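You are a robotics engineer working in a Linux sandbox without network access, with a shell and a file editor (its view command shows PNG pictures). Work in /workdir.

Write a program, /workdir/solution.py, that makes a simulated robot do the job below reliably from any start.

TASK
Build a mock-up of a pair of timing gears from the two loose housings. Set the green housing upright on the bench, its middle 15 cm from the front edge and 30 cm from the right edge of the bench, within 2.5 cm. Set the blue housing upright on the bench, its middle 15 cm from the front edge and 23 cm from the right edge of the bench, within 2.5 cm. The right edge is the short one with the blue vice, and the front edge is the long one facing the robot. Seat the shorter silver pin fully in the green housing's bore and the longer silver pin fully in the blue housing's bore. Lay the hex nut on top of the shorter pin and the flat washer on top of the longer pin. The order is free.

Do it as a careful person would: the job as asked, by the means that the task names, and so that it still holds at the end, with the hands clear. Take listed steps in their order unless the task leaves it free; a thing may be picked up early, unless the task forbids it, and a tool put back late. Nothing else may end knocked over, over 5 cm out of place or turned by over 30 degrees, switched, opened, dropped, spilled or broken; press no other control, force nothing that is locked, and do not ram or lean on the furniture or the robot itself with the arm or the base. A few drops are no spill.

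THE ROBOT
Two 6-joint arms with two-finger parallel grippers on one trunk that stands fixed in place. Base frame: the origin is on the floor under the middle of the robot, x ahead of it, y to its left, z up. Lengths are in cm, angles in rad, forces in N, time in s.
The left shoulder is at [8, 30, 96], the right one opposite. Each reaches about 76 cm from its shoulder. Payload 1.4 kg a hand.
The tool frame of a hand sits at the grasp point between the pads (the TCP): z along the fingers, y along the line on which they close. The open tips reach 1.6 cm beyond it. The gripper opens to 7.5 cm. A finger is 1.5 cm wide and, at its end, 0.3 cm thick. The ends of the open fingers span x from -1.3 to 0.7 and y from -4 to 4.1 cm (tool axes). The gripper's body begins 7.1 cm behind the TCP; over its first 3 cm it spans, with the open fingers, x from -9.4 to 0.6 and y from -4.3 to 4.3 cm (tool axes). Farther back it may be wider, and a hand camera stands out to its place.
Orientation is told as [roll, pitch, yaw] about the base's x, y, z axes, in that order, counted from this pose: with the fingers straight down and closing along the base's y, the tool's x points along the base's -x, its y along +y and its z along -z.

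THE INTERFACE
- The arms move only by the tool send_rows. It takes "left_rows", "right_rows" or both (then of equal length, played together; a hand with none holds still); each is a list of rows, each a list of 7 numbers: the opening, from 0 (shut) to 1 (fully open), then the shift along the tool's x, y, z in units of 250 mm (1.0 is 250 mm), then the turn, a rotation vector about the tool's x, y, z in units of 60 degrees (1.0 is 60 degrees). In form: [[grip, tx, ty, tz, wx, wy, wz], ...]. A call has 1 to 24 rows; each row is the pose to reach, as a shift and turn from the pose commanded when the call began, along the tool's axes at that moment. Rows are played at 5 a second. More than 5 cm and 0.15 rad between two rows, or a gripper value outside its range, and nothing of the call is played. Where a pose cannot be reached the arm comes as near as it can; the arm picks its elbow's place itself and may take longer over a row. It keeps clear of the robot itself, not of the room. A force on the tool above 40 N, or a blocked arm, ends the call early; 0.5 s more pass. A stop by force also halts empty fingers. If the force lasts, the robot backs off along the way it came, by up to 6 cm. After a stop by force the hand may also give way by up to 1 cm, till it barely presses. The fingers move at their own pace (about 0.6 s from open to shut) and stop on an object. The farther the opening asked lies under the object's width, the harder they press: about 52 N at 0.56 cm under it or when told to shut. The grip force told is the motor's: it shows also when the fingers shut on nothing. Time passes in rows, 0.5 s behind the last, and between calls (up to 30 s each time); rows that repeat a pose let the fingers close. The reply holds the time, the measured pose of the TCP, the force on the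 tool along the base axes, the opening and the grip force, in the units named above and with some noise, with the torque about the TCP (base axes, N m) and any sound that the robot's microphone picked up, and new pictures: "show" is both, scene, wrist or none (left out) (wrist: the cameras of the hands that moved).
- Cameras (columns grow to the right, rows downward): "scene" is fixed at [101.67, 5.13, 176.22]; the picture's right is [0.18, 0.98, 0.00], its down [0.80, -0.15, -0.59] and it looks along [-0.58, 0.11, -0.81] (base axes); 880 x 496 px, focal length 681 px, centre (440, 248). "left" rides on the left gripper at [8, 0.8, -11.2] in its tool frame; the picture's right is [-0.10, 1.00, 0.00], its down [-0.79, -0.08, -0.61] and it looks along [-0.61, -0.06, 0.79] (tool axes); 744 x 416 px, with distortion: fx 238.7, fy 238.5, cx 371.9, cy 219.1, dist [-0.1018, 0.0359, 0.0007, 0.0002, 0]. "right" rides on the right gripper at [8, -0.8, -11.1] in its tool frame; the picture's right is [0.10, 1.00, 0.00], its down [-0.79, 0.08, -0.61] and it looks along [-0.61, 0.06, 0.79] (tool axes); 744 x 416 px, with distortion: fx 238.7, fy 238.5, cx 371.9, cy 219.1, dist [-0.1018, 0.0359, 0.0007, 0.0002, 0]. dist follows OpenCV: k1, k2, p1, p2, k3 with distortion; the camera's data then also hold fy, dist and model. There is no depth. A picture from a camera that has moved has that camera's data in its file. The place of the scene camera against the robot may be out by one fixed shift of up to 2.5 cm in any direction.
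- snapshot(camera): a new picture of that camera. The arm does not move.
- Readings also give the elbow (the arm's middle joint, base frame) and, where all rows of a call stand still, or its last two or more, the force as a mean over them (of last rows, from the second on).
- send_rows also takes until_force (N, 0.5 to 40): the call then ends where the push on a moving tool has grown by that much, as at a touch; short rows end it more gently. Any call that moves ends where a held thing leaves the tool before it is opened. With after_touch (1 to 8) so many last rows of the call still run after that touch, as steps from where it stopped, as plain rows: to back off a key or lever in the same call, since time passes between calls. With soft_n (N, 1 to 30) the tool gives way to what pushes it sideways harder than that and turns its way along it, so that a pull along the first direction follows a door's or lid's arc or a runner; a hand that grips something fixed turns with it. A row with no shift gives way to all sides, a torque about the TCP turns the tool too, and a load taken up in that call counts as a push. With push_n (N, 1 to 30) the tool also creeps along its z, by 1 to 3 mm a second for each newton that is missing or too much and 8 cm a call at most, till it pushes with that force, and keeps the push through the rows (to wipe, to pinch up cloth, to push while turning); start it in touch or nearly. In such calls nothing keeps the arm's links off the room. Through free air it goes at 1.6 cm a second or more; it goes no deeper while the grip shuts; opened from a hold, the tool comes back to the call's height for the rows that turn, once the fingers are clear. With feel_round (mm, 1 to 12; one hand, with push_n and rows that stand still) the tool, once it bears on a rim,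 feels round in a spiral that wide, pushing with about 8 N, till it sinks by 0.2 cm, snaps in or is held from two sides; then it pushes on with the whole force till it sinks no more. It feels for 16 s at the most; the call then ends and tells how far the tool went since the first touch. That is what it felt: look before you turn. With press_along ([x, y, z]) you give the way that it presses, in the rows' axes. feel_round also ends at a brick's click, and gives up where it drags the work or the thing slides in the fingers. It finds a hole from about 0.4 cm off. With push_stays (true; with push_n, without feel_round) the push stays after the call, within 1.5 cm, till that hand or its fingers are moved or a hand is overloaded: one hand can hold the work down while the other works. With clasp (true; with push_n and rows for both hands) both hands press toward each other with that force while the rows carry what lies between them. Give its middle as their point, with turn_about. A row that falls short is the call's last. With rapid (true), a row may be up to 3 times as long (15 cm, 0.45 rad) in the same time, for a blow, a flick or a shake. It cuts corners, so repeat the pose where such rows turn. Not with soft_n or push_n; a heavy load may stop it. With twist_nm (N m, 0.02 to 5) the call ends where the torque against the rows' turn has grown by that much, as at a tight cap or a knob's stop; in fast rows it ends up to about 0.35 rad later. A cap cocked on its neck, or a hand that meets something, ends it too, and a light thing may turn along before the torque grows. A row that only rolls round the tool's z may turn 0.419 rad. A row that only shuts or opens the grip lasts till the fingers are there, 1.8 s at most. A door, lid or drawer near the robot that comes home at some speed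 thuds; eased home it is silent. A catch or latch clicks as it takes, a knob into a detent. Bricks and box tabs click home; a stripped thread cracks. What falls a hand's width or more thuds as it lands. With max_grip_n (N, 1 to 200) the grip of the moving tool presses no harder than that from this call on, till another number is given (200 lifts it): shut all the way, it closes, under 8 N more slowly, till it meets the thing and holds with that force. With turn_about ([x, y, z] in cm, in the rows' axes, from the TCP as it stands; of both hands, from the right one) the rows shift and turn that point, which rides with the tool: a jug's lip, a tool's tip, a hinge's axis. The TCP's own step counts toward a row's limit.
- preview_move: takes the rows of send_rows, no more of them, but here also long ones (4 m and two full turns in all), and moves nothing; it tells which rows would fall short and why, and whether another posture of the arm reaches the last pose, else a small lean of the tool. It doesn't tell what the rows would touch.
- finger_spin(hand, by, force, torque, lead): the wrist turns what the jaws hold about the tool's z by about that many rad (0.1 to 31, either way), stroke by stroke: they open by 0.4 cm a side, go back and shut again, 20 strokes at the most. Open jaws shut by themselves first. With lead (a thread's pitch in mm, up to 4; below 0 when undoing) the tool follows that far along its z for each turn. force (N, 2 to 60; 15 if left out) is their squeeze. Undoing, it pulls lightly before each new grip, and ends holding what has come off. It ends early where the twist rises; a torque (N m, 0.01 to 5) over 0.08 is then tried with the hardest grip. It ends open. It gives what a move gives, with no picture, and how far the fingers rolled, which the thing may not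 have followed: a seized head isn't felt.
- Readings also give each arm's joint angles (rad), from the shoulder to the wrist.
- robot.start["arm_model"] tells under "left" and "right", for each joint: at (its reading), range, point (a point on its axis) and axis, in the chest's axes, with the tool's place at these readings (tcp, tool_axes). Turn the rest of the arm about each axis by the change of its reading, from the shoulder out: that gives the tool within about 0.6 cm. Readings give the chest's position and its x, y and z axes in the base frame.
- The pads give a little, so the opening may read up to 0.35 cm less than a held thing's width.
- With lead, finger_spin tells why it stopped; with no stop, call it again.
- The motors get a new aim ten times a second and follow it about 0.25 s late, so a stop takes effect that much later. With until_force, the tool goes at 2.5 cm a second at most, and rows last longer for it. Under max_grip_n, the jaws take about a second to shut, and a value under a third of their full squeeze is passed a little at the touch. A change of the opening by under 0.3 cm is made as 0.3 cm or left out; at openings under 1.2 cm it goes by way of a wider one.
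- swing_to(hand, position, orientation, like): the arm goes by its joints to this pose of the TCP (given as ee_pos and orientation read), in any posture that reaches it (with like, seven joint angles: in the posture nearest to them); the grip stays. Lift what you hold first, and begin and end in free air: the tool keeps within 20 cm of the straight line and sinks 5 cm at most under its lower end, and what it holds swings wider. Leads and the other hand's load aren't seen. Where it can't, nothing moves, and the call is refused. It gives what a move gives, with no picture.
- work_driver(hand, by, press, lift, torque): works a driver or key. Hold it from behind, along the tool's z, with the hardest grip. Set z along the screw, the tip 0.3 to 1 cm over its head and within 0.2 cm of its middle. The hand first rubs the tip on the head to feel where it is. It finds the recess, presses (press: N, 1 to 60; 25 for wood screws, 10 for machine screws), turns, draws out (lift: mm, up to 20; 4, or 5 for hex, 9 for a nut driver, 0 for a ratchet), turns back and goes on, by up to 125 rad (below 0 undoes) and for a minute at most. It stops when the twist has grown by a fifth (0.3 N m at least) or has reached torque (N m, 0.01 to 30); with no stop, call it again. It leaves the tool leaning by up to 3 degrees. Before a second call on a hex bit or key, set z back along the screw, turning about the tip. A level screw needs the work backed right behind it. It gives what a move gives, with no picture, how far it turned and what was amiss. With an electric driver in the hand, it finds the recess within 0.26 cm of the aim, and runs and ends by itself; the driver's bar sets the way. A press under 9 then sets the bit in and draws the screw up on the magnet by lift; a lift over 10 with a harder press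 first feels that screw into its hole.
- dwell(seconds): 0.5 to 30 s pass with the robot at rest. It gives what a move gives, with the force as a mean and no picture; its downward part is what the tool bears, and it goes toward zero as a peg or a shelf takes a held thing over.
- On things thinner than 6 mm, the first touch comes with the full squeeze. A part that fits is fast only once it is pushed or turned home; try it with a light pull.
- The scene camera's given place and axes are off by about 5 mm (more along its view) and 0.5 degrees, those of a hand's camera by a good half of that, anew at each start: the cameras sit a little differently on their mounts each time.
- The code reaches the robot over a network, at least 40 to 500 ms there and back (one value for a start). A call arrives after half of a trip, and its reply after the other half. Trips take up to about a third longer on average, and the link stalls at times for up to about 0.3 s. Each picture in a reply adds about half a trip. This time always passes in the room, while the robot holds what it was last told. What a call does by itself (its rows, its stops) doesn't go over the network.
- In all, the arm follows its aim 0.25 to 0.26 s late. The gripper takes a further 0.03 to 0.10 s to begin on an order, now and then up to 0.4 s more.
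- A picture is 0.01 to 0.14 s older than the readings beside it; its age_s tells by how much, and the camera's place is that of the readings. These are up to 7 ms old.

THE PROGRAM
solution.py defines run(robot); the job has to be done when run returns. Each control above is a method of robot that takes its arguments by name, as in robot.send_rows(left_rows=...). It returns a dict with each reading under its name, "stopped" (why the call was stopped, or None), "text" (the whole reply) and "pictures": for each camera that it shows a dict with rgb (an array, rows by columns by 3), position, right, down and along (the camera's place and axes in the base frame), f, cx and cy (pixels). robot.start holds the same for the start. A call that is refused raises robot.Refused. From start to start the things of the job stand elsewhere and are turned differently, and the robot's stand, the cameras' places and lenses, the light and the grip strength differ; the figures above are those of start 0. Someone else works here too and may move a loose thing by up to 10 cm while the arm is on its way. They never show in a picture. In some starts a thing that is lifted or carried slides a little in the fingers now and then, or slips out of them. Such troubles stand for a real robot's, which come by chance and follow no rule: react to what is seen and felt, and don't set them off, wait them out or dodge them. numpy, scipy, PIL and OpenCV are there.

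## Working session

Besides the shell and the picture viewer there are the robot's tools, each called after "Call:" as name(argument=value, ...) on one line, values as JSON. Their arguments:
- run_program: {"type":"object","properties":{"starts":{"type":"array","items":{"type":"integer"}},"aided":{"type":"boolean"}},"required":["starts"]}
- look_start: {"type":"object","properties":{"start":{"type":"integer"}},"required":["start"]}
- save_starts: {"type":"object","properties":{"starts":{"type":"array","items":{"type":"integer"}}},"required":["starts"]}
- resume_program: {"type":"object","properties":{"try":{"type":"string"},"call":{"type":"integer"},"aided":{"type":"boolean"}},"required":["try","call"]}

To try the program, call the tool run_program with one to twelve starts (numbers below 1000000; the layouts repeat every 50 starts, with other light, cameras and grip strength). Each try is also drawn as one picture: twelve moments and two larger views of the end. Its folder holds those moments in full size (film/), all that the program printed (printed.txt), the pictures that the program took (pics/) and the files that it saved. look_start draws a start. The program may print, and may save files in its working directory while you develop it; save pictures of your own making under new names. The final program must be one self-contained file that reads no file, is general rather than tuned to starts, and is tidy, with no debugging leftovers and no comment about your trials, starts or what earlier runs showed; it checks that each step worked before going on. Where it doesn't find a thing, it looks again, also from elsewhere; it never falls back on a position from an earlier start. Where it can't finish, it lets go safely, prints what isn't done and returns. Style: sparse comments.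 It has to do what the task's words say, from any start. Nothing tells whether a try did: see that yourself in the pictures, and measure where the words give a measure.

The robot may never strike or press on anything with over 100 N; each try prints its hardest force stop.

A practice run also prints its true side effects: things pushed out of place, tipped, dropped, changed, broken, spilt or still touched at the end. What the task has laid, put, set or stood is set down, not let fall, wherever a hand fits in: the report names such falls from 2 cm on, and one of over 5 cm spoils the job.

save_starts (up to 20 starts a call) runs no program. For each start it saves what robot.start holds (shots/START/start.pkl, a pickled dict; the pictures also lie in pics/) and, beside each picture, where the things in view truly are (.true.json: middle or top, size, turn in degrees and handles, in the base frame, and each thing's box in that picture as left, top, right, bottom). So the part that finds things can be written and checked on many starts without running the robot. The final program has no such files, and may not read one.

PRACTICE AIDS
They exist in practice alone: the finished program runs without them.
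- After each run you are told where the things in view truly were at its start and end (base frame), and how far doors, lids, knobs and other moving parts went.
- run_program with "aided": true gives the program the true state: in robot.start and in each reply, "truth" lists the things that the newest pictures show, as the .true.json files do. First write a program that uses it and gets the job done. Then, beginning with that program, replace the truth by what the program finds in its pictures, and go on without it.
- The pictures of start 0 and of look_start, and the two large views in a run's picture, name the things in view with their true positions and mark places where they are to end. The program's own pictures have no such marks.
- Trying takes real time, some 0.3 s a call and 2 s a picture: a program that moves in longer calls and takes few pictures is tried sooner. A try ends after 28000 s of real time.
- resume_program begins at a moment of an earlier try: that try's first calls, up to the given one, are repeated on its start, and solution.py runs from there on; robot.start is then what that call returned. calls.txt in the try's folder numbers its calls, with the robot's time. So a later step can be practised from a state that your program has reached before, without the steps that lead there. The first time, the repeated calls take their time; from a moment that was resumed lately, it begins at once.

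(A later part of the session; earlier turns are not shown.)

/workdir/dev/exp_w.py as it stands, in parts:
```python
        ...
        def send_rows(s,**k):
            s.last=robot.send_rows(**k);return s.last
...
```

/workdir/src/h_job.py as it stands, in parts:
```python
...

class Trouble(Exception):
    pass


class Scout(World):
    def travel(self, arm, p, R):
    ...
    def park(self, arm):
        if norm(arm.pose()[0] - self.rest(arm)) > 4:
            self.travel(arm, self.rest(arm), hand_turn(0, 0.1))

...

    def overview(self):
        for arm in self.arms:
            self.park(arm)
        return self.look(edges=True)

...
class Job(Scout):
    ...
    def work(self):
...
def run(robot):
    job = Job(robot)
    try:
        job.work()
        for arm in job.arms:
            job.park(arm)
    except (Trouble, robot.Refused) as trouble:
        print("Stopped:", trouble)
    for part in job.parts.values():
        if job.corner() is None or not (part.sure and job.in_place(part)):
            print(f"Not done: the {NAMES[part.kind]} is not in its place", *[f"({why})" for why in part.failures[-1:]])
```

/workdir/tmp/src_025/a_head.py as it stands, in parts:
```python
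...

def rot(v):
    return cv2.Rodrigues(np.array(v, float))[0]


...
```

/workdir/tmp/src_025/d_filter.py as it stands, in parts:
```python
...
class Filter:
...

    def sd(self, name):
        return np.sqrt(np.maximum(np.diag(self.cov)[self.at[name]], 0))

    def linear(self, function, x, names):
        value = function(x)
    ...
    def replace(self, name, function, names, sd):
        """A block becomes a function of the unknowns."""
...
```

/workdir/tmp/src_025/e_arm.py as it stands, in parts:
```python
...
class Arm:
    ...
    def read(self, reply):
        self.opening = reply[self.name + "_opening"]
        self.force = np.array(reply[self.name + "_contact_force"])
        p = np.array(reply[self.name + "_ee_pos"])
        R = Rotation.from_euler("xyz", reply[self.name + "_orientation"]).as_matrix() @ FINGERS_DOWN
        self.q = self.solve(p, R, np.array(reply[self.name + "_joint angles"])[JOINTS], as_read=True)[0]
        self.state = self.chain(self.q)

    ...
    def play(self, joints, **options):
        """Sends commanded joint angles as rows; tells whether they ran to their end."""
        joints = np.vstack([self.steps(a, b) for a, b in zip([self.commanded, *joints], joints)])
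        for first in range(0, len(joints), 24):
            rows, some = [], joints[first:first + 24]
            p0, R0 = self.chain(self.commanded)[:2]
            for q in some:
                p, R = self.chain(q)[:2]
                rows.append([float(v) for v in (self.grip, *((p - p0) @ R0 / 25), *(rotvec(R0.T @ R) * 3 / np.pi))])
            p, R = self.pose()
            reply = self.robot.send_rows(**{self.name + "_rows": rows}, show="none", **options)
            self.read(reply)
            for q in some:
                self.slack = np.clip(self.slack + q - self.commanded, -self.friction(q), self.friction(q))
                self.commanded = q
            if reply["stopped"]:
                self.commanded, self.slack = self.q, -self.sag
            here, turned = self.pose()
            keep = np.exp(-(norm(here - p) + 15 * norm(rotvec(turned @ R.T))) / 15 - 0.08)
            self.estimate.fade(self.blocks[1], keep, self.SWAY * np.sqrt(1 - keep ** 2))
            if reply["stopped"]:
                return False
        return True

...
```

```bash
cd /workdir; cat tmp/trueslides.py; cat tmp/lib.py; python3 tmp/trueslides.py $(ls runs | grep -E '^02[3-7]_') 2>&1 | tail -40
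```

```text
# true slides of held parts between calls
exec(open('/workdir/tmp/lib.py').read())
import os
runs=sys.argv[1:] or [r for r in sorted(os.listdir('/workdir/runs')) if r[:3] in('015','016','017','019','024','025','026')]
n=0
for run in runs:
    if not os.path.exists('/workdir/runs/'+run+'/log.pkl'): continue
    L=pickle.load(open('/workdir/runs/'+run+'/log.pkl','rb'));n+=1
    for a in('left','right'):
        held=None
        for i,(name,kw,rep,T) in enumerate(L['calls']):
            if a+'_rows' not in kw: continue
            p=np.array(rep[a+'_ee_pos']);R=Rotation.from_euler('xyz',rep[a+'_orientation']).as_matrix()@FINGERS_DOWN
            rel={k:(np.array(t[0])-p)@R for k,t in T.items()}
            shut=kw[a+'_rows'][-1][0]==0
            if not shut: held=None;continue
            if held is None:
                k=min([k for k in rel if abs(width(k)-.1-rep[a+'_opening'])<.3] or rel,key=lambda k:norm(rel[k]));held=k,rel[k],rep['time'],T[k][0];last=rel[k];lastz=T[k][0][2];lastt=rep['time'];continue
            k=held[0];d=rel[k]-last
            if abs(d[2])>.55 or norm(d)>1.0: print(run,i+1,k,'d',d,'z %.1f -> %.1f'%(lastz-82-SIZE[k][1]/2,T[k][0][2]-82-SIZE[k][1]/2),'since grip %.1f..%.1f'%(lastt-held[2],rep['time']-held[2]),'moved %.1f'%norm(np.array(T[k][0])-held[3]),'open',rep[a+'_opening'],rep[a+'_grasp_force'],'tilt',T[k][1],'rows',len(kw[a+'_rows']))
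            last=rel[k];lastz=T[k][0][2];lastt=rep['time']
print(n)
import pickle,json,sys,time,glob,copy
exec(''.join(open(f).read() for f in sorted(glob.glob('/workdir/src/[a-z]_*.py'))))
np.set_printoptions(precision=2,suppress=True,linewidth=220)
TN={'spare bearing housing':'green','chipped bearing housing':'blue','short aluminium pin':'short','aluminium pin':'long','nut':'nut','washer':'washer'}
NOTES=[]
World.say=lambda s,*a:NOTES.append(' '.join(map(str,a)))
World.note=lambda s,p,tag,sc,su:NOTES.append('%s%s %.2f/%.1f'%(p.kind[:2],tag,sc,su))
class Fake:
    def snapshot(s,camera): return dict(pictures={camera:s.pic})
def load(run):
    L=pickle.load(open(glob.glob('/workdir/runs/'+run+'/log.pkl')[0],'rb'));r=Fake();r.start=L['start'];return L,Job(r)
def picture(l): return {**l['pic'],'rgb':cv2.imdecode(l['pic']['rgb'],1)}
def restore(W,l):
    d=copy.deepcopy(l['state']);W.estimate.__dict__.update(d['est'])
    arms={a.name:a for a in W.arms}
    for a,s in zip(W.arms,d['arms']): a.__dict__.update(s)
    for p,s in zip(W.parts.values(),d['parts']):
        p.__dict__.update(s);p.holder=arms.get(p.holder)
    return arms.get(l['arm'])
def relook(W,l):
    arm=restore(W,l);W.robot.pic=picture(l);return W.look(arm,[W.parts[k] for k in l['targets']],l['edges'])
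def commands(L,W):
    out=[];cur={a.name:a.chain(a.q)[:2] for a in W.arms};qc={a.name:a.q.copy() for a in W.arms}
    for i,(name,kw,rep,T) in enumerate(L['calls']):
        for a in W.arms:
            rows=kw.get(a.name+'_rows')
            if not rows: continue
            p0,R0=cur[a.name];Q=[]
            for r in rows:
                p,R=p0+R0@np.array(r[1:4])*25,R0@rot(np.array(r[4:])*np.pi/3)
                qc[a.name]=a.solve(p,R,qc[a.name],as_read=True)[0];Q.append(qc[a.name])
            cur[a.name]=p,R;q0=a.q.copy();a.read(rep)
            if rep['stopped']: cur[a.name]=a.chain(a.q)[:2];qc[a.name]=a.q.copy()
            out.append(dict(i=i+1,arm=a.name,Q=np.array(Q),q0=q0,q=a.q.copy(),rep=rep,kw=kw,T=T))
    return out
024_start60 211 washer d [16.2   2.87  1.02] z 7.2 -> -0.0 since grip 10.1..13.7 moved 9.2 open 0.0 14.9 tilt 180 rows 12
025_start110 71 green d [ 0.5   1.02 -0.15] z 1.2 -> 1.4 since grip 2.0..7.4 moved 21.5 open 3.97 34.7 tilt 1 rows 24
025_start110 125 short d [ 0.25  1.03 -0.17] z 1.2 -> 1.3 since grip 3.1..7.7 moved 17.2 open 2.37 59.5 tilt 0 rows 20
026_start119 84 long d [ 0.43 -0.39  1.57] z 1.6 -> 0.1 since grip 3.6..7.3 moved 9.6 open 2.39 52.7 tilt 3 rows 14
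026_start119 184 long d [ 0.21 -0.16  1.13] z 1.4 -> 0.1 since grip 2.3..5.0 moved 3.9 open 2.39 52.5 tilt 1 rows 9
026_start150 102 long d [0.24 0.11 1.23] z 0.1 -> 0.1 since grip 0.0..2.1 moved 0.2 open 2.38 52.4 tilt 0 rows 7
026_start151 70 green d [0.38 0.09 0.6 ] z 5.6 -> 5.1 since grip 8.5..12.5 moved 20.1 open 3.9 34.1 tilt 0 rows 17
026_start155 179 washer d [ 0.81 -0.01  1.32] z 1.3 -> -0.0 since grip 3.7..6.0 moved 0.4 open 0.0 10.0 tilt 0 rows 6
026_start155 180 washer d [1.46 0.09 6.54] z -0.0 -> -0.0 since grip 6.0..8.6 moved 0.4 open 0.0 10.5 tilt 0 rows 9
027_start157 195 washer d [ 0.54 -0.49  1.31] z 1.3 -> -0.0 since grip 3.9..6.7 moved 2.8 open 0.0 32.8 tilt 0 rows 9
027_start157 196 washer d [ 2.62 -0.06  6.25] z -0.0 -> -0.0 since grip 6.7..9.3 moved 2.8 open 0.0 33.6 tilt 0 rows 9
027_start160 128 short d [ 0.19  1.03 -0.12] z 1.4 -> 1.4 since grip 2.9..7.5 moved 17.2 open 2.36 58.9 tilt 0 rows 20
027_start161 181 washer d [0.87 0.12 5.28] z 1.5 -> -0.0 since grip 6.7..9.3 moved 3.8 open 0.66 0.1 tilt 0 rows 13
027_start161 182 washer d [0.43 0.05 2.94] z -0.0 -> -0.0 since grip 9.3..11.7 moved 3.8 open 0.0 5.6 tilt 0 rows 7
48
```

```bash
cd /workdir; cp -r src tmp/src_027; python3 - <<'E'
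import re
def sub(f,a,b):
    t=open(f).read(); assert t.count(a)==1,(f,a,t.count(a)); open(f,'w').write(t.replace(a,b))
sub('src/h_job.py','''class Trouble(Exception):
    pass


''','')
sub('src/a_head.py','''def rot(v):''','''class Trouble(Exception):
    pass


def rot(v):''')
sub('src/e_arm.py','''            reply = self.robot.send_rows(**{self.name + "_rows": rows}, show="none", **options)
''','''            try:
                reply = self.robot.send_rows(**{self.name + "_rows": rows}, show="none", **options)
            except self.robot.Refused as refusal:
                raise Trouble(f"a move was refused: {refusal}") from refusal
''')
sub('src/e_arm.py','''        self.force = np.array(reply[self.name + "_contact_force"])
''','')
sub('src/d_filter.py','''    def sd(self, name):
        return np.sqrt(np.maximum(np.diag(self.cov)[self.at[name]], 0))

''','')
sub('src/h_job.py','''    def overview(self):
        for arm in self.arms:
            self.park(arm)
        return''','''    def withdraw(self):
        for arm in self.arms:
            self.park(arm)

    def overview(self):
        self.withdraw()
        return''')
sub('src/h_job.py','''    try:
        job.work()
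        for arm in job.arms:
            job.park(arm)
    except (Trouble, robot.Refused) as trouble:
        print("Stopped:", trouble)
''','''    for stage in (job.work, job.withdraw):
        try:
            stage()
        except Trouble as trouble:
            print("Stopped:", trouble)
''')
E
grep -n "\.sd(\|\.force\b" src/*.py; ./build.sh dev
```

```text
(no output)
```

Call:
run_program(starts=[20,21,22,23,24,25,26,27,28,29,30,31], aided=true)

```text
start 20: the program ran to its end; ended at 380 s after 206 calls; force stops 0; side effects: none; picture: runs/028_start20/film.png
truly, at the start (base frame, cm): spare bearing housing middle [45.0, 29.5, 83.0], turned -141.0 degrees; right bench top top [51.0, 34.0, 82.0], turned -90.0 degrees; chipped bearing housing middle [44.0, -11.0, 83.1], turned -1.0 degrees; short aluminium pin middle [51.7, 24.6, 84.4], turned -155.0 degrees; bore top [45.0, 29.5, 82.0], turned -121.0 degrees; aluminium pin middle [55.3, -16.2, 84.8], turned 47.0 degrees; bore top [44.0, -11.0, 82.0], turned -13.0 degrees; nut middle [44.3, -2.4, 82.4], turned 4.0 degrees; washer middle [41.0, 6.2, 82.1], turned -92.0 degrees; vice screw bar middle [75.0, -32.5, 86.6], turned to 0.0 degrees (shut 0.0, open 200.0); vice jaw middle [75.0, -23.7, 88.4], slid to 0.0 (shut 0.0, open 8.0)
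truly, at the end (base frame, cm): spare bearing housing middle [52.0, 4.0, 83.0], turned -170.0 degrees; right bench top top [51.0, 34.0, 82.0], turned -90.0 degrees; chipped bearing housing middle [52.1, -3.3, 83.1], turned 0.0 degrees; short aluminium pin middle [52.0, 4.0, 84.4], turned -178.0 degrees; bore top [52.0, 4.0, 82.0], turned -150.0 degrees; aluminium pin middle [52.1, -3.3, 84.8], turned 61.0 degrees; bore top [52.1, -3.3, 82.0], turned -12.0 degrees; nut middle [51.8, 4.0, 87.2], turned 30.0 degrees; washer middle [52.1, -3.4, 87.8], turned -105.0 degrees; parts scale tare button middle [66.4, 25.5, 83.9], slid to -0.0 (shut 0.0, open 0.2)
truly, parts that move: vice screw bar turns from 0 (shut) to 200 (open) degrees: 0 at the start, 0 to 0 on the way, 0 at the end; vice jaw slides from 0 (shut) to 80 (open) mm: 0 at the start, 0 to 0 on the way, 0 at the end; parts scale tare button slides from 0 (shut) to 2 (open) mm: -0 at the start, -0 to -0 on the way, -0 at the end; spray bottle trigger turns from 0 (shut) to 20 (open) degrees: -0 at the start, -0 to -0 on the way, -0 at the end
blue 0.3 green 0.0 short 0.0 z2.4 long 0.0 z2.8 nut 0.2 z5.2 washer 0.1 z5.8
looks 59 cpu 26 []

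start 21: the program ran to its end; ended at 351 s after 219 calls; force stops 0; side effects: none; picture: runs/028_start21/film.png
truly, at the start (base frame, cm): spare bearing housing middle [45.4, 8.2, 83.0], turned -53.0 degrees; right bench top top [51.0, 34.0, 82.0], turned -90.0 degrees; chipped bearing housing middle [43.1, -17.1, 83.1], turned 89.0 degrees; short aluminium pin middle [53.0, 24.3, 84.4], turned -150.0 degrees; bore top [45.4, 8.2, 82.0], turned -33.0 degrees; aluminium pin middle [61.4, 1.7, 84.8], turned -95.0 degrees; bore top [43.1, -17.1, 82.0], turned 77.0 degrees; nut middle [38.5, -1.2, 82.4], turned 75.0 degrees; washer middle [40.0, 2.6, 82.1], turned 170.0 degrees; parts scale tare button middle [66.4, 25.5, 83.9], slid to -0.0 (shut 0.0, open 0.2)
truly, at the end (base frame, cm): spare bearing housing middle [51.8, 4.4, 83.0], turned -75.0 degrees; right bench top top [51.0, 34.0, 82.0], turned -90.0 degrees; chipped bearing housing middle [52.1, -3.3, 83.1], turned 108.0 degrees; short aluminium pin middle [51.8, 4.4, 84.4], turned -173.0 degrees; bore top [51.8, 4.4, 82.0], turned -55.0 degrees; aluminium pin middle [52.1, -3.3, 84.8], turned -124.0 degrees; bore top [52.1, -3.3, 82.0], turned 96.0 degrees; nut middle [52.0, 4.5, 87.2], turned 90.0 degrees; washer middle [51.7, -3.8, 87.8], turned 167.0 degrees; parts scale tare button middle [66.4, 25.5, 83.9], slid to -0.0 (shut 0.0, open 0.2)
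truly, parts that move: parts scale tare button slides from 0 (shut) to 2 (open) mm: -0 at the start, -0 to -0 on the way, -0 at the end; vice jaw slides from 0 (shut) to 80 (open) mm: 0 at the start, 0 to 0 on the way, 0 at the end; vice screw bar turns from 0 (shut) to 200 (open) degrees: 0 at the start, 0 to 0 on the way, 0 at the end; spray bottle trigger turns from 0 (shut) to 20 (open) degrees: -0 at the start, -0 to -0 on the way, -0 at the end
blue 0.3 green 0.4 short 0.0 z2.4 long 0.0 z2.8 nut 0.2 z5.2 washer 0.6 z5.8
looks 62 cpu 27 []

start 22: the program ran to its end; ended at 398 s after 193 calls; force stops 0; side effects: none; picture: runs/028_start22/film.png
truly, at the start (base frame, cm): spare bearing housing middle [49.5, 11.9, 83.0], turned -180.0 degrees; right bench top top [56.0, 29.0, 82.0], turned -90.0 degrees; chipped bearing housing middle [50.4, -27.1, 83.1], turned 50.0 degrees; short aluminium pin middle [61.3, 13.1, 84.4], turned -22.0 degrees; bore top [49.5, 11.9, 82.0], turned -160.0 degrees; aluminium pin middle [68.2, -27.2, 84.8], turned -117.0 degrees; bore top [50.4, -27.1, 82.0], turned 38.0 degrees; nut middle [49.4, -6.6, 82.4], turned -143.0 degrees; washer middle [54.4, -14.7, 82.1], turned 151.0 degrees
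truly, at the end (base frame, cm): spare bearing housing middle [56.8, -1.1, 83.0], turned 170.0 degrees; right bench top top [56.0, 29.0, 82.0], turned -90.0 degrees; chipped bearing housing middle [56.6, -8.4, 83.1], turned 70.0 degrees; short aluminium pin middle [56.8, -1.1, 84.4], turned -36.0 degrees; bore top [56.8, -1.1, 82.0], turned -170.0 degrees; aluminium pin middle [56.6, -8.4, 84.8], turned -96.0 degrees; bore top [56.6, -8.4, 82.0], turned 58.0 degrees; nut middle [56.8, -1.1, 87.2], turned -150.0 degrees; washer middle [56.7, -8.3, 87.8], turned 161.0 degrees
truly, parts that move: vice jaw slides from 0 (shut) to 80 (open) mm: 0 at the start, 0 to 0 on the way, 0 at the end; vice screw bar turns from 0 (shut) to 200 (open) degrees: 0 at the start, 0 to 0 on the way, 0 at the end; parts scale tare button slides from 0 (shut) to 2 (open) mm: -0 at the start, -0 to -0 on the way, -0 at the end; spray bottle trigger turns from 0 (shut) to 20 (open) degrees: -0 at the start, -0 to -0 on the way, -0 at the end; third right small parts cabinet drawer slides from 0 (shut) to 125 (open) mm: 0 at the start, 0 to 0 on the way, 0 at the end; bottom right small parts cabinet drawer slides from 0 (shut) to 125 (open) mm: 0 at the start, 0 to 0 on the way, 0 at the end
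blue 0.6 green 0.2 short 0.0 z2.4 long 0.0 z2.8 nut 0.0 z5.2 washer 0.1 z5.8
looks 59 cpu 28 []

start 23: the program ran to its end; ended at 412 s after 219 calls; force stops 0; side effects: none; picture: runs/028_start23/film.png
truly, at the start (base frame, cm): spare bearing housing middle [51.5, 17.2, 83.0], turned 170.0 degrees; right bench top top [56.0, 24.0, 82.0], turned -90.0 degrees; chipped bearing housing middle [52.8, -27.6, 83.1], turned -84.0 degrees; short aluminium pin middle [60.6, 21.0, 84.4], turned -38.0 degrees; bore top [51.5, 17.2, 82.0], turned -170.0 degrees; aluminium pin middle [59.6, -19.1, 84.8], turned -130.0 degrees; bore top [52.8, -27.6, 82.0], turned -96.0 degrees; nut middle [52.0, 1.3, 82.4], turned -111.0 degrees; washer middle [47.6, -18.9, 82.1], turned 131.0 degrees
truly, at the end (base frame, cm): spare bearing housing middle [56.9, -5.7, 83.0], turned 158.0 degrees; right bench top top [56.0, 24.0, 82.0], turned -90.0 degrees; chipped bearing housing middle [56.8, -13.2, 83.1], turned -85.0 degrees; short aluminium pin middle [56.9, -5.7, 84.4], turned -64.0 degrees; bore top [56.9, -5.7, 82.0], turned 178.0 degrees; aluminium pin middle [56.8, -13.2, 84.8], turned -123.0 degrees; bore top [56.8, -13.2, 82.0], turned -97.0 degrees; nut middle [57.1, -5.6, 87.2], turned -94.0 degrees; washer middle [56.6, -13.0, 87.8], turned 134.0 degrees
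truly, parts that move: vice jaw slides from 0 (shut) to 80 (open) mm: 0 at the start, 0 to 0 on the way, 0 at the end; vice screw bar turns from 0 (shut) to 200 (open) degrees: 0 at the start, 0 to 0 on the way, 0 at the end; spray bottle trigger turns from 0 (shut) to 20 (open) degrees: -0 at the start, -0 to -0 on the way, -0 at the end; parts scale tare button slides from 0 (shut) to 2 (open) mm: -0 at the start, -0 to -0 on the way, -0 at the end
blue 0.3 green 0.3 short 0.0 z2.4 long 0.0 z2.8 nut 0.2 z5.2 washer 0.3 z5.8
looks 64 cpu 28 []

start 24: the program ran to its end; ended at 396 s after 218 calls; force stops 0; side effects: none; picture: runs/028_start24/film.png
truly, at the start (base frame, cm): spare bearing housing middle [49.3, 12.7, 83.0], turned -142.0 degrees; right bench top top [51.0, 29.0, 82.0], turned -90.0 degrees; chipped bearing housing middle [47.9, -13.6, 83.1], turned -174.0 degrees; short aluminium pin middle [59.7, 24.1, 84.4], turned 89.0 degrees; bore top [49.3, 12.7, 82.0], turned -122.0 degrees; aluminium pin middle [55.3, -27.3, 84.8], turned 1.0 degrees; bore top [47.9, -13.6, 82.0], turned 174.0 degrees; nut middle [41.3, 15.0, 82.4], turned -47.0 degrees; washer middle [45.4, -4.5, 82.1], turned 163.0 degrees; parts scale tare button middle [66.4, 20.5, 83.9], slid to -0.0 (shut 0.0, open 0.2)
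truly, at the end (base frame, cm): spare bearing housing middle [52.2, -0.8, 83.0], turned -155.0 degrees; right bench top top [51.0, 29.0, 82.0], turned -90.0 degrees; chipped bearing housing middle [52.7, -8.0, 83.1], turned -174.0 degrees; short aluminium pin middle [52.2, -0.9, 84.4], turned 50.0 degrees; bore top [52.2, -0.8, 82.0], turned -135.0 degrees; aluminium pin middle [52.7, -8.0, 84.8], turned 24.0 degrees; bore top [52.7, -8.0, 82.0], turned 174.0 degrees; nut middle [52.1, -1.0, 87.2], turned -88.0 degrees; washer middle [53.0, -8.1, 87.8], turned 160.0 degrees; parts scale tare button middle [66.4, 20.5, 83.9], slid to -0.0 (shut 0.0, open 0.2)
truly, parts that move: parts scale tare button slides from 0 (shut) to 2 (open) mm: -0 at the start, -0 to -0 on the way, -0 at the end; vice jaw slides from 0 (shut) to 80 (open) mm: 0 at the start, 0 to 0 on the way, 0 at the end; vice screw bar turns from 0 (shut) to 200 (open) degrees: 0 at the start, 0 to 0 on the way, 0 at the end; spray bottle trigger turns from 0 (shut) to 20 (open) degrees: -0 at the start, -0 to -0 on the way, -0 at the end
blue 0.7 green 0.3 short 0.1 z2.4 long 0.0 z2.8 nut 0.1 z5.2 washer 0.3 z5.8
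looks 62 cpu 26 []

start 25: the program ran to its end; ended at 353 s after 220 calls; force stops 0; side effects: none; picture: runs/028_start25/film.png
truly, at the start (base frame, cm): spare bearing housing middle [45.6, 10.5, 83.0], turned -5.0 degrees; right bench top top [51.0, 24.0, 82.0], turned -90.0 degrees; chipped bearing housing middle [47.4, -28.2, 83.1], turned -34.0 degrees; short aluminium pin middle [51.7, 14.2, 84.4], turned -146.0 degrees; bore top [45.6, 10.5, 82.0], turned 15.0 degrees; aluminium pin middle [59.8, -12.1, 84.8], turned -138.0 degrees; bore top [47.4, -28.2, 82.0], turned -46.0 degrees; nut middle [55.0, 0.9, 82.4], turned -89.0 degrees; washer middle [41.2, -16.8, 82.1], turned 17.0 degrees; parts scale tare button middle [66.4, 15.5, 83.9], slid to -0.0 (shut 0.0, open 0.2)
truly, at the end (base frame, cm): spare bearing housing middle [52.1, -6.2, 83.0], turned -24.0 degrees; right bench top top [51.0, 24.0, 82.0], turned -90.0 degrees; chipped bearing housing middle [52.0, -13.5, 83.1], turned -14.0 degrees; short aluminium pin middle [52.1, -6.2, 84.4], turned -177.0 degrees; bore top [52.1, -6.2, 82.0], turned -4.0 degrees; aluminium pin middle [51.9, -13.5, 84.8], turned -126.0 degrees; bore top [52.0, -13.5, 82.0], turned -26.0 degrees; nut middle [52.2, -6.3, 87.2], turned -94.0 degrees; washer middle [52.1, -13.5, 87.8], turned 6.0 degrees
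truly, parts that move: parts scale tare button slides from 0 (shut) to 2 (open) mm: -0 at the start, -0 to -0 on the way, -0 at the end; vice jaw slides from 0 (shut) to 80 (open) mm: 0 at the start, 0 to 0 on the way, 0 at the end; vice screw bar turns from 0 (shut) to 200 (open) degrees: 0 at the start, 0 to 0 on the way, 0 at the end; spray bottle trigger turns from 0 (shut) to 20 (open) degrees: -0 at the start, -0 to -0 on the way, -0 at the end
blue 0.5 green 0.2 short 0.0 z2.4 long 0.1 z2.8 nut 0.1 z5.2 washer 0.2 z5.8
looks 63 cpu 27 []

start 26: the program ran to its end; ended at 377 s after 229 calls; force stops 0; side effects: none; picture: runs/028_start26/film.png
truly, at the start (base frame, cm): spare bearing housing middle [45.7, 22.1, 83.0], turned 57.0 degrees; right bench top top [51.0, 29.0, 82.0], turned -90.0 degrees; chipped bearing housing middle [46.2, -16.9, 83.1], turned 179.0 degrees; short aluminium pin middle [48.3, 13.4, 84.4], turned -112.0 degrees; bore top [45.7, 22.1, 82.0], turned 77.0 degrees; aluminium pin middle [64.2, -19.9, 84.8], turned -52.0 degrees; bore top [46.2, -16.9, 82.0], turned 167.0 degrees; nut middle [46.2, 8.1, 82.4], turned 73.0 degrees; washer middle [52.9, -19.7, 82.1], turned 62.0 degrees
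truly, at the end (base frame, cm): spare bearing housing middle [51.9, -1.7, 83.0], turned 35.0 degrees; right bench top top [51.0, 29.0, 82.0], turned -90.0 degrees; chipped bearing housing middle [52.0, -8.6, 83.1], turned -174.0 degrees; short aluminium pin middle [51.8, -1.6, 84.4], turned -126.0 degrees; bore top [51.9, -1.7, 82.0], turned 55.0 degrees; aluminium pin middle [52.0, -8.6, 84.8], turned -28.0 degrees; bore top [52.0, -8.6, 82.0], turned 174.0 degrees; nut middle [51.6, -1.7, 87.2], turned 31.0 degrees; washer middle [51.9, -8.6, 87.8], turned 67.0 degrees; parts scale tare button middle [66.4, 20.5, 83.9], slid to -0.0 (shut 0.0, open 0.2)
truly, parts that move: parts scale tare button slides from 0 (shut) to 2 (open) mm: -0 at the start, -0 to -0 on the way, -0 at the end; vice jaw slides from 0 (shut) to 80 (open) mm: 0 at the start, 0 to 0 on the way, 0 at the end; vice screw bar turns from 0 (shut) to 200 (open) degrees: 0 at the start, 0 to 0 on the way, 0 at the end; spray bottle trigger turns from 0 (shut) to 20 (open) degrees: -0 at the start, -0 to -0 on the way, -0 at the end
blue 0.6 green 0.7 short 0.1 z2.4 long 0.0 z2.8 nut 0.2 z5.2 washer 0.1 z5.8
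looks 66 cpu 28 []

start 27: the program ran to its end; ended at 406 s after 209 calls; force stops 0; side effects: none; picture: runs/028_start27/film.png
truly, at the start (base frame, cm): spare bearing housing middle [48.2, 8.4, 83.0], turned 167.0 degrees; right bench top top [51.0, 29.0, 82.0], turned -90.0 degrees; chipped bearing housing middle [45.7, -19.8, 83.1], turned -111.0 degrees; short aluminium pin middle [59.3, 13.5, 84.4], turned 143.0 degrees; bore top [48.2, 8.4, 82.0], turned -173.0 degrees; aluminium pin middle [63.3, -23.5, 84.8], turned -114.0 degrees; bore top [45.7, -19.8, 82.0], turned -123.0 degrees; nut middle [40.5, 1.8, 82.4], turned -84.0 degrees; washer middle [42.4, -12.9, 82.1], turned -53.0 degrees; parts scale tare button middle [66.4, 20.5, 83.9], slid to -0.0 (shut 0.0, open 0.2)
truly, at the end (base frame, cm): spare bearing housing middle [51.8, -0.8, 83.0], turned 160.0 degrees; right bench top top [51.0, 29.0, 82.0], turned -90.0 degrees; chipped bearing housing middle [52.1, -8.4, 83.1], turned -104.0 degrees; short aluminium pin middle [51.8, -0.8, 84.4], turned 126.0 degrees; bore top [51.8, -0.8, 82.0], turned 180.0 degrees; aluminium pin middle [52.2, -8.4, 84.8], turned -86.0 degrees; bore top [52.1, -8.4, 82.0], turned -116.0 degrees; nut middle [51.9, -0.7, 87.2], turned -88.0 degrees; washer middle [52.1, -8.4, 87.8], turned -50.0 degrees; parts scale tare button middle [66.4, 20.5, 83.9], slid to -0.0 (shut 0.0, open 0.2)
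truly, parts that move: parts scale tare button slides from 0 (shut) to 2 (open) mm: -0 at the start, -0 to -0 on the way, -0 at the end; vice jaw slides from 0 (shut) to 80 (open) mm: 0 at the start, 0 to 0 on the way, 0 at the end; vice screw bar turns from 0 (shut) to 200 (open) degrees: 0 at the start, 0 to 0 on the way, 0 at the end; spray bottle trigger turns from 0 (shut) to 20 (open) degrees: -0 at the start, -0 to -0 on the way, -0 at the end; third right small parts cabinet drawer slides from 0 (shut) to 125 (open) mm: 0 at the start, 0 to 0 on the way, 0 at the end; bottom right small parts cabinet drawer slides from 0 (shut) to 125 (open) mm: 0 at the start, 0 to 0 on the way, 0 at the end
blue 0.4 green 0.3 short 0.0 z2.4 long 0.1 z2.8 nut 0.1 z5.2 washer 0.1 z5.8
looks 59 cpu 26 []

start 28: the program ran to its end; ended at 427 s after 228 calls; force stops 0; side effects: none; picture: runs/028_start28/film.png
truly, at the start (base frame, cm): spare bearing housing middle [50.0, 31.7, 83.0], turned -160.0 degrees; right bench top top [56.0, 34.0, 82.0], turned -90.0 degrees; chipped bearing housing middle [52.0, -16.0, 83.1], turned -90.0 degrees; short aluminium pin middle [65.3, 26.1, 84.4], turned -15.0 degrees; bore top [50.0, 31.7, 82.0], turned -140.0 degrees; aluminium pin middle [62.4, -3.7, 84.8], turned -79.0 degrees; bore top [52.0, -16.0, 82.0], turned -102.0 degrees; nut middle [49.1, 15.1, 82.4], turned 1.0 degrees; washer middle [45.3, 1.8, 82.1], turned -87.0 degrees; vice screw bar middle [80.0, -32.5, 86.6], turned to 0.0 degrees (shut 0.0, open 200.0); vice jaw middle [80.0, -23.7, 88.4], slid to 0.0 (shut 0.0, open 8.0)
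truly, at the end (base frame, cm): spare bearing housing middle [56.9, 4.0, 83.0], turned 169.0 degrees; right bench top top [56.0, 34.0, 82.0], turned -90.0 degrees; chipped bearing housing middle [56.9, -3.2, 83.1], turned -85.0 degrees; short aluminium pin middle [56.9, 4.0, 84.4], turned -39.0 degrees; bore top [56.9, 4.0, 82.0], turned -171.0 degrees; aluminium pin middle [56.9, -3.2, 84.8], turned -77.0 degrees; bore top [56.9, -3.2, 82.0], turned -97.0 degrees; nut middle [56.7, 4.0, 87.2], turned 5.0 degrees; washer middle [57.1, -3.3, 87.8], turned -107.0 degrees
truly, parts that move: vice screw bar turns from 0 (shut) to 200 (open) degrees: 0 at the start, 0 to 0 on the way, 0 at the end; vice jaw slides from 0 (shut) to 80 (open) mm: 0 at the start, 0 to 0 on the way, 0 at the end; spray bottle trigger turns from 0 (shut) to 20 (open) degrees: -0 at the start, -0 to -0 on the way, -0 at the end; parts scale tare button slides from 0 (shut) to 2 (open) mm: -0 at the start, -0 to -0 on the way, -0 at the end
blue 0.2 green 0.1 short 0.0 z2.4 long 0.0 z2.8 nut 0.2 z5.2 washer 0.2 z5.8
looks 71 cpu 35 []

start 29: the program ran to its end; ended at 372 s after 198 calls; force stops 0; side effects: none; picture: runs/028_start29/film.png
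truly, at the start (base frame, cm): spare bearing housing middle [48.9, 27.4, 83.0], turned -169.0 degrees; right bench top top [51.0, 34.0, 82.0], turned -90.0 degrees; chipped bearing housing middle [47.4, -8.0, 83.1], turned -116.0 degrees; short aluminium pin middle [58.0, 16.0, 84.4], turned -61.0 degrees; bore top [48.9, 27.4, 82.0], turned -149.0 degrees; aluminium pin middle [64.6, -21.7, 84.8], turned 81.0 degrees; bore top [47.4, -8.0, 82.0], turned -128.0 degrees; nut middle [41.9, 12.3, 82.4], turned -6.0 degrees; washer middle [41.7, -8.9, 82.1], turned -118.0 degrees
truly, at the end (base frame, cm): spare bearing housing middle [52.1, 4.1, 83.0], turned 164.0 degrees; right bench top top [51.0, 34.0, 82.0], turned -90.0 degrees; chipped bearing housing middle [51.9, -3.5, 83.1], turned -115.0 degrees; short aluminium pin middle [52.1, 4.1, 84.4], turned -75.0 degrees; bore top [52.1, 4.1, 82.0], turned -176.0 degrees; aluminium pin middle [52.0, -3.5, 84.8], turned 113.0 degrees; bore top [51.9, -3.5, 82.0], turned -127.0 degrees; nut middle [52.1, 4.0, 87.2], turned -30.0 degrees; washer middle [51.7, -3.6, 87.8], turned -118.0 degrees; parts scale tare button middle [66.4, 25.5, 83.9], slid to -0.0 (shut 0.0, open 0.2)
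truly, parts that move: parts scale tare button slides from 0 (shut) to 2 (open) mm: -0 at the start, -0 to -0 on the way, -0 at the end; vice jaw slides from 0 (shut) to 80 (open) mm: 0 at the start, 0 to 0 on the way, 0 at the end; vice screw bar turns from 0 (shut) to 200 (open) degrees: 0 at the start, 0 to 0 on the way, 0 at the end; spray bottle trigger turns from 0 (shut) to 20 (open) degrees: -0 at the start, -0 to -0 on the way, -0 at the end; third right small parts cabinet drawer slides from 0 (shut) to 125 (open) mm: 0 at the start, 0 to 0 on the way, 0 at the end; bottom right small parts cabinet drawer slides from 0 (shut) to 125 (open) mm: 0 at the start, 0 to 0 on the way, 0 at the end
blue 0.5 green 0.1 short 0.0 z2.4 long 0.1 z2.8 nut 0.1 z5.2 washer 0.3 z5.8
looks 60 cpu 26 []

start 30: the program ran to its end; ended at 373 s after 218 calls; force stops 0; side effects: none; picture: runs/028_start30/film.png
truly, at the start (base frame, cm): spare bearing housing middle [52.1, 21.8, 83.0], turned 137.0 degrees; right bench top top [56.0, 29.0, 82.0], turned -90.0 degrees; chipped bearing housing middle [50.1, -16.8, 83.1], turned 7.0 degrees; short aluminium pin middle [66.1, 21.0, 84.4], turned 10.0 degrees; bore top [52.1, 21.8, 82.0], turned 157.0 degrees; aluminium pin middle [57.7, -17.6, 84.8], turned -70.0 degrees; bore top [50.1, -16.8, 82.0], turned -5.0 degrees; nut middle [47.0, -6.9, 82.4], turned 3.0 degrees; washer middle [44.2, -13.6, 82.1], turned -171.0 degrees
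truly, at the end (base frame, cm): spare bearing housing middle [57.0, -1.0, 83.0], turned 114.0 degrees; right bench top top [56.0, 29.0, 82.0], turned -90.0 degrees; chipped bearing housing middle [57.2, -8.1, 83.1], turned 12.0 degrees; short aluminium pin middle [57.1, -1.0, 84.4], turned -22.0 degrees; bore top [57.0, -1.0, 82.0], turned 134.0 degrees; aluminium pin middle [57.3, -8.2, 84.8], turned -60.0 degrees; bore top [57.2, -8.1, 82.0], turned 0.0 degrees; nut middle [57.4, -0.9, 87.2], turned 30.0 degrees; washer middle [57.3, -8.3, 87.8], turned -172.0 degrees
truly, parts that move: parts scale tare button slides from 0 (shut) to 2 (open) mm: -0 at the start, -0 to -0 on the way, -0 at the end; vice jaw slides from 0 (shut) to 80 (open) mm: 0 at the start, 0 to 0 on the way, 0 at the end; vice screw bar turns from 0 (shut) to 200 (open) degrees: 0 at the start, 0 to 0 on the way, 0 at the end; spray bottle trigger turns from 0 (shut) to 20 (open) degrees: -0 at the start, -0 to -0 on the way, -0 at the end
blue 0.2 green 0.0 short 0.1 z2.4 long 0.1 z2.8 nut 0.3 z5.2 washer 0.1 z5.8
looks 65 cpu 27 []

start 31: the program ran to its end; ended at 430 s after 235 calls; force stops 0; side effects: none; picture: runs/028_start31/film.png
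truly, at the start (base frame, cm): spare bearing housing middle [48.6, 6.9, 83.0], turned -179.0 degrees; right bench top top [51.0, 24.0, 82.0], turned -90.0 degrees; chipped bearing housing middle [48.8, -31.5, 83.1], turned -172.0 degrees; short aluminium pin middle [59.5, 11.6, 84.4], turned -115.0 degrees; bore top [48.6, 6.9, 82.0], turned -159.0 degrees; aluminium pin middle [60.9, -8.5, 84.8], turned 87.0 degrees; bore top [48.8, -31.5, 82.0], turned 176.0 degrees; nut middle [46.9, -5.8, 82.4], turned 119.0 degrees; washer middle [42.7, -9.0, 82.1], turned -56.0 degrees; parts scale tare button middle [66.4, 15.5, 83.9], slid to -0.0 (shut 0.0, open 0.2)
truly, at the end (base frame, cm): spare bearing housing middle [52.1, -6.2, 83.0], turned 168.0 degrees; right bench top top [51.0, 24.0, 82.0], turned -90.0 degrees; chipped bearing housing middle [51.9, -13.6, 83.1], turned -148.0 degrees; short aluminium pin middle [52.1, -6.2, 84.4], turned -145.0 degrees; bore top [52.1, -6.2, 82.0], turned -172.0 degrees; aluminium pin middle [51.9, -13.6, 84.8], turned 105.0 degrees; bore top [51.9, -13.6, 82.0], turned -160.0 degrees; nut middle [52.0, -6.4, 87.2], turned 148.0 degrees; washer middle [51.8, -13.7, 87.8], turned -66.0 degrees
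truly, parts that move: parts scale tare button slides from 0 (shut) to 2 (open) mm: -0 at the start, -0 to -0 on the way, -0 at the end; vice jaw slides from 0 (shut) to 80 (open) mm: 0 at the start, 0 to 0 on the way, 0 at the end; vice screw bar turns from 0 (shut) to 200 (open) degrees: 0 at the start, 0 to 0 on the way, 0 at the end; spray bottle trigger turns from 0 (shut) to 20 (open) degrees: -0 at the start, -0 to -0 on the way, -0 at the end; press ram slides from 0 (shut) to 36 (open) mm: 0 at the start, 0 to 0 on the way, 0 at the end
blue 0.6 green 0.2 short 0.0 z2.4 long 0.0 z2.8 nut 0.2 z5.2 washer 0.1 z5.8
looks 81 cpu 48 ['long it was not found']
```

```bash
cd /workdir; head -75 runs/028_start31/out.txt | cut -c1-220; echo ......; tail -32 runs/028_start21/out.txt | cut -c1-200
```

```text
0 find blue
     L0 s  jump 
     also bl* 0.89/0.0 bl 0.89/0.1
     L1 r bl 0.88/1.0 jump [-1.11 -0.72  0.71]
5 find green
     L2 s bl 0.89/0.2 jump 
     also gr* 0.87/0.0 gr 0.89/0.3
     L3 l gr 0.89/0.7 jump [-0.22 -0.87 -0.04]
     L4 s bl 0.88/0.2 gr 0.89/0.5 jump 
     L5 r bl 0.85/2.7 jump [0.61 0.22 0.19]
     L6 r bl 0.54/0.9 gr 0.92/4.0 jump [-0.03 -0.8  -0.09]
     also edges [ 0.44 -0.35] [8 2]
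     L7 s bl 0.89/0.5 gr 0.90/0.5 edges [-0.1  0. ] [9 4] jump 
17 find long
     L8 s bl 0.89/0.5 gr 0.90/0.5 edges [-0.06  0.  ] [9 4] jump 
     also lo* 0.59/0.0 lo 0.60/0.4
     L9 r gr 0.92/2.3 lo 0.52/3.3 jump [-0.54  0.56 -0.15]
     L10 r gr 0.76/1.7 lo 0.83/3.1 jump [-0.24  0.2   0.09]
     also lo* 0.74/0.0 lo 0.78/0.6
     L11 r lo 0.78/3.8 jump [0. 0. 0.]
     also lo* 0.57/0.0
     L12 r gr 0.92/0.9 lo 0.50/1.9 jump [-0.11  0.16 -0.05]
     L13 s bl 0.89/0.5 gr 0.90/0.5 edges [-0.04 -0.  ] [9 4] jump 
     also lo* 0.53/0.0 lo 0.52/0.1
     L14 l gr 0.87/0.3 lo 0.05/3.8 jump [-0.09  0.09  0.08]
     L15 l gr 0.91/0.7 lo -0.05/3.6 jump [-0.02 -0.14 -0.07]
     L16 l gr 0.91/0.6 lo -0.08/3.0 jump [-0.05 -0.03  0.08]
     L17 l gr 0.87/0.3 lo 0.01/4.9 jump [0.03 0.08 0.14]
     L18 s bl 0.89/0.5 gr 0.90/0.5 edges [-0.02 -0.  ] [9 4] jump 
     also lo* 0.61/0.0 lo 0.62/0.4
     L19 l gr 0.82/0.9 lo 0.29/1.2 jump [0.14 0.03 0.07]
     L20 r bl 0.84/2.6 gr 0.93/3.2 edges [-0.06 -0.23] [7 3] jump [-0.01 -0.03 -0.1 ]
     L21 r bl 0.71/5.6 gr 0.88/1.4 edges [-0.16  0.  ] [8 3] jump [-0.1  -0.02 -0.27]
     L22 l gr 0.88/0.5 edges [-0.13   nan] [6] jump [0.06 0.02 0.03]
     L23 l gr 0.93/1.1 edges [-0.06   nan] [8] jump [-0.02 -0.03  0.12]
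     L24 l gr 0.91/0.0 jump [0.03 0.13 0.03]
     L25 r gr 0.93/1.7 edges [-0.12   nan] [4] jump [-0.23 -0.09 -0.22]
     L26 r bl 0.61/0.6 gr 0.92/2.6 jump [-0.06  0.02  0.27]
     L27 r bl 0.77/3.1 edges [ nan -0.3] [0 3] jump [0.22 0.29 0.19]
59 TROUBLE long it was not found
59 find short
     L28 s bl 0.89/1.1 gr 0.90/0.5 edges [ 0.02 -0.  ] [9 4] jump 
     also sh* 0.67/0.0 sh 0.67/0.4
     L29 l gr 0.91/0.7 sh 0.77/2.6 jump [0.04 0.23 0.25]
63 find nut
     L30 s bl 0.90/0.2 gr 0.89/0.5 sh 0.68/0.5 edges [0.02 0.  ] [9 4] jump 
     also nu* 0.73/0.0 nurival -0.31/0.0 nu 0.76/0.3
     L31 r nu 0.86/3.1 nurival -0.71/0.0 edges [-0.28   nan] [5] jump [-0.21 -0.23 -0.28]
67 find washer
     L32 s bl 0.90/0.5 gr 0.90/0.5 sh 0.69/0.4 nu 0.72/0.4 edges [ 0.04 -0.  ] [9 4] jump 
     also wa* 0.88/0.0 wa 0.89/0.3
     L33 r bl 0.80/3.0 nu 0.75/2.5 wa 0.38/0.1 edges [0.01 0.1 ] [7 1] jump [-0.35 -0.18 -0.4 ]
     L34 r bl 0.89/1.4 gr 0.91/2.0 nu 0.64/0.5 wa 0.45/2.4 edges [-0.03 -0.9 ] [7 1] jump [-0.03  0.25  0.08]
73 corner [ 36.61 -36.45]
73 plan blue None right [15.   -2.5  19.61  0.  ] cost 0.10
73 plan blue None right [15.   -2.5  19.61  0.  ] cost 0.10
     L35 r bl 0.87/0.3 jump [ 0.04  0.15 -0.09]
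     L36 r bl 0.76/0.1 jump [-0.12 -0.05 -0.03]
82 at [ 0.01 -0.09  0.04] | T [ 48.8 -31.5] z-0.05 tilt 0
83 grip 3.60 | T [ 48.8 -31.5] z0.05 tilt 0
83 leg 17 1.40 | T [ 48.8 -31.5] z0.05 tilt 0
     L37 r bl 0.78/0.5 gr 0.76/0.5 sh 0.70/1.2 nu 0.80/1.6 wa 0.87/1.9 jump [ 0.04 -0.28 -0.1 ]
89 down [ 0.05 -0.07  0.14] | T [ 52.  -13.6] z0.05 tilt 0
     L38 r bl 0.82/0.5 gr 0.86/0.9 sh 0.66/0.6 nu 0.77/0.9 wa 0.82/0.8 jump [-0.03  0.   -0.17]
92 left [ 0.08 -0.05  0.  ] True | T [ 52.  -13.6] z-0.05 tilt 0
     L39 s bl 0.92/0.0 gr 0.90/0.5 sh 0.68/0.4 nu 0.73/0.5 wa 0.82/0.4 edges [0.03 0.  ] [9 4] jump 
95 find long
     L40 s bl 0.91/0.0 gr 0.90/0.5 sh 0.68/0.3 nu 0.72/0.5 wa 0.82/0.4 edges [ 0.02 -0.  ] [9 4] jump 
     also lo* 0.60/0.0 lo 0.60/0.3
     L41 r bl 0.75/1.2 gr 0.92/1.5 lo 0.57/1.7 sh 0.68/0.8 jump [ 0.06 -0.07 -0.14]
98 plan green None right [30.   41.23 27.66  0.  ] cost 0.41
98 plan green None right [30.   41.23 27.66  0.  ] cost 0.41
     L42 r gr 0.93/2.4 sh 0.69/1.3 jump [-0.19 -0.04 -0.41]
     L43 r gr 0.94/0.6 sh 0.84/0.2 jump [-0.07  0.03 -0.08]
103 at [ 0.06 -0.02  0.07] | T [48.6  6.9] z0.00 tilt 0
......
159 at [ 0.02 -0.13  0.02] | T [-13.3  -5.6] z0.00 tilt 0
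160 grip 1.55 | T [-13.4  -5.7] z0.00 tilt 0
160 leg 10 1.45 | T [-13.4  -5.7] z0.00 tilt 0
162 leg 5 4.50 | T [-4.7 -2.2] z1.70 tilt 0
     L48 l bl 0.78/0.8 gr 0.81/0.8 lo 0.57/0.9 sh 0.81/1.5 nu 0.66/0.3 jump [-0.13 -0.11  0.14]
     L49 l bl 0.81/0.2 gr 0.82/0.6 lo 0.53/1.4 sh 0.72/0.9 nu 0.65/0.4 jump [-0.04 -0.05 -0.14]
173 down [ 0.07 -0.12  0.13] | T [0.2 0.1] z4.90 tilt 1
     L50 l bl 0.80/0.3 gr 0.83/0.5 lo 0.62/0.4 sh 0.60/0.5 nu 0.75/1.3 jump [ 0.02 -0.01 -0.15]
176 left [ 0.3  -0.04  0.  ] True | T [0.2 0.1] z4.80 tilt 0
     L51 s bl 0.72/0.4 gr 0.78/0.5 lo 0.79/0.1 sh 0.43/1.3 nu 0.64/0.4 wa 0.84/0.2 edges [ 0.02 -0.05] [11  4] jump 
178 plan washer None right [10.   45.84 31.54 15.  ] cost 0.79
178 plan washer None right [10.   45.84 31.54 15.  ] cost 0.79
     L52 r bl 0.63/3.3 lo 0.79/2.3 wa 0.48/0.3 jump [-0.    0.35 -0.18]
     L53 r bl 0.69/2.7 lo 0.64/1.8 wa 0.77/2.2 jump [-0.31  0.31 -0.16]
188 touch [0.36] [ 0.   -0.17  0.4 ] | T [-12.1   5.9] z-0.03 tilt 0
     L54 r bl 0.80/0.5 lo 0.69/0.6 wa 0.88/0.7 jump [-0.11  0.09 -0.04]
190 at [-0.14 -0.08  0.31] | T [-12.1   5.9] z-0.03 tilt 0
191 grip 2.29 | T [-12.1   6. ] z-0.03 tilt 0
192 grip 2.25 | T [-12.1   6. ] z-0.03 tilt 0
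192 leg 9 1.52 | T [-12.1   6. ] z-0.03 tilt 0
195 leg 5 5.73 | T [-4.9  2.3] z1.47 tilt 9
     L55 r bl 0.86/0.5 gr 0.83/0.1 lo 0.67/0.6 sh 0.55/1.1 nu 0.61/1.3 wa 0.64/0.6 jump [-0.16  0.05  0.07]
     L56 r bl 0.82/0.6 gr 0.88/0.6 lo 0.66/0.8 sh 0.60/1.3 nu 0.60/1.1 wa 0.71/0.4 jump [-0.04 -0.02 -0.  ]
207 down [-0.2  -0.27  0.15] | T [-0.4 -0.5] z5.88 tilt 14
     L57 r bl 0.82/0.2 gr 0.86/0.8 sh 0.46/1.9 nu 0.72/0.5 wa 0.73/0.3 jump [-0.05 -0.02 -0.04]
210 left [-0.27 -0.41  0.  ] True | T [-0.4 -0.5] z5.67 tilt 0
     L58 s bl 0.72/0.4 gr 0.78/0.5 lo 0.70/0.1 sh 0.43/1.3 nu 0.65/0.4 edges [ 0.05 -0.05] [11  4] jump 
     L59 s bl 0.73/0.4 gr 0.78/0.5 lo 0.70/0.1 sh 0.43/1.3 nu 0.65/0.4 edges [ 0.05 -0.05] [11  4] jump 
213 find blue
     L60 r bl 0.78/0.4 gr 0.82/0.1 wa 0.73/1.6 edges [-0.13  0.2 ] [3 1] jump [-0.04 -0.15 -0.01]
215 find short
     L61 l bl 0.70/0.6 gr 0.80/0.4 sh 0.56/0.4 nu 0.70/0.4 jump [0.07 0.04 0.01]
```

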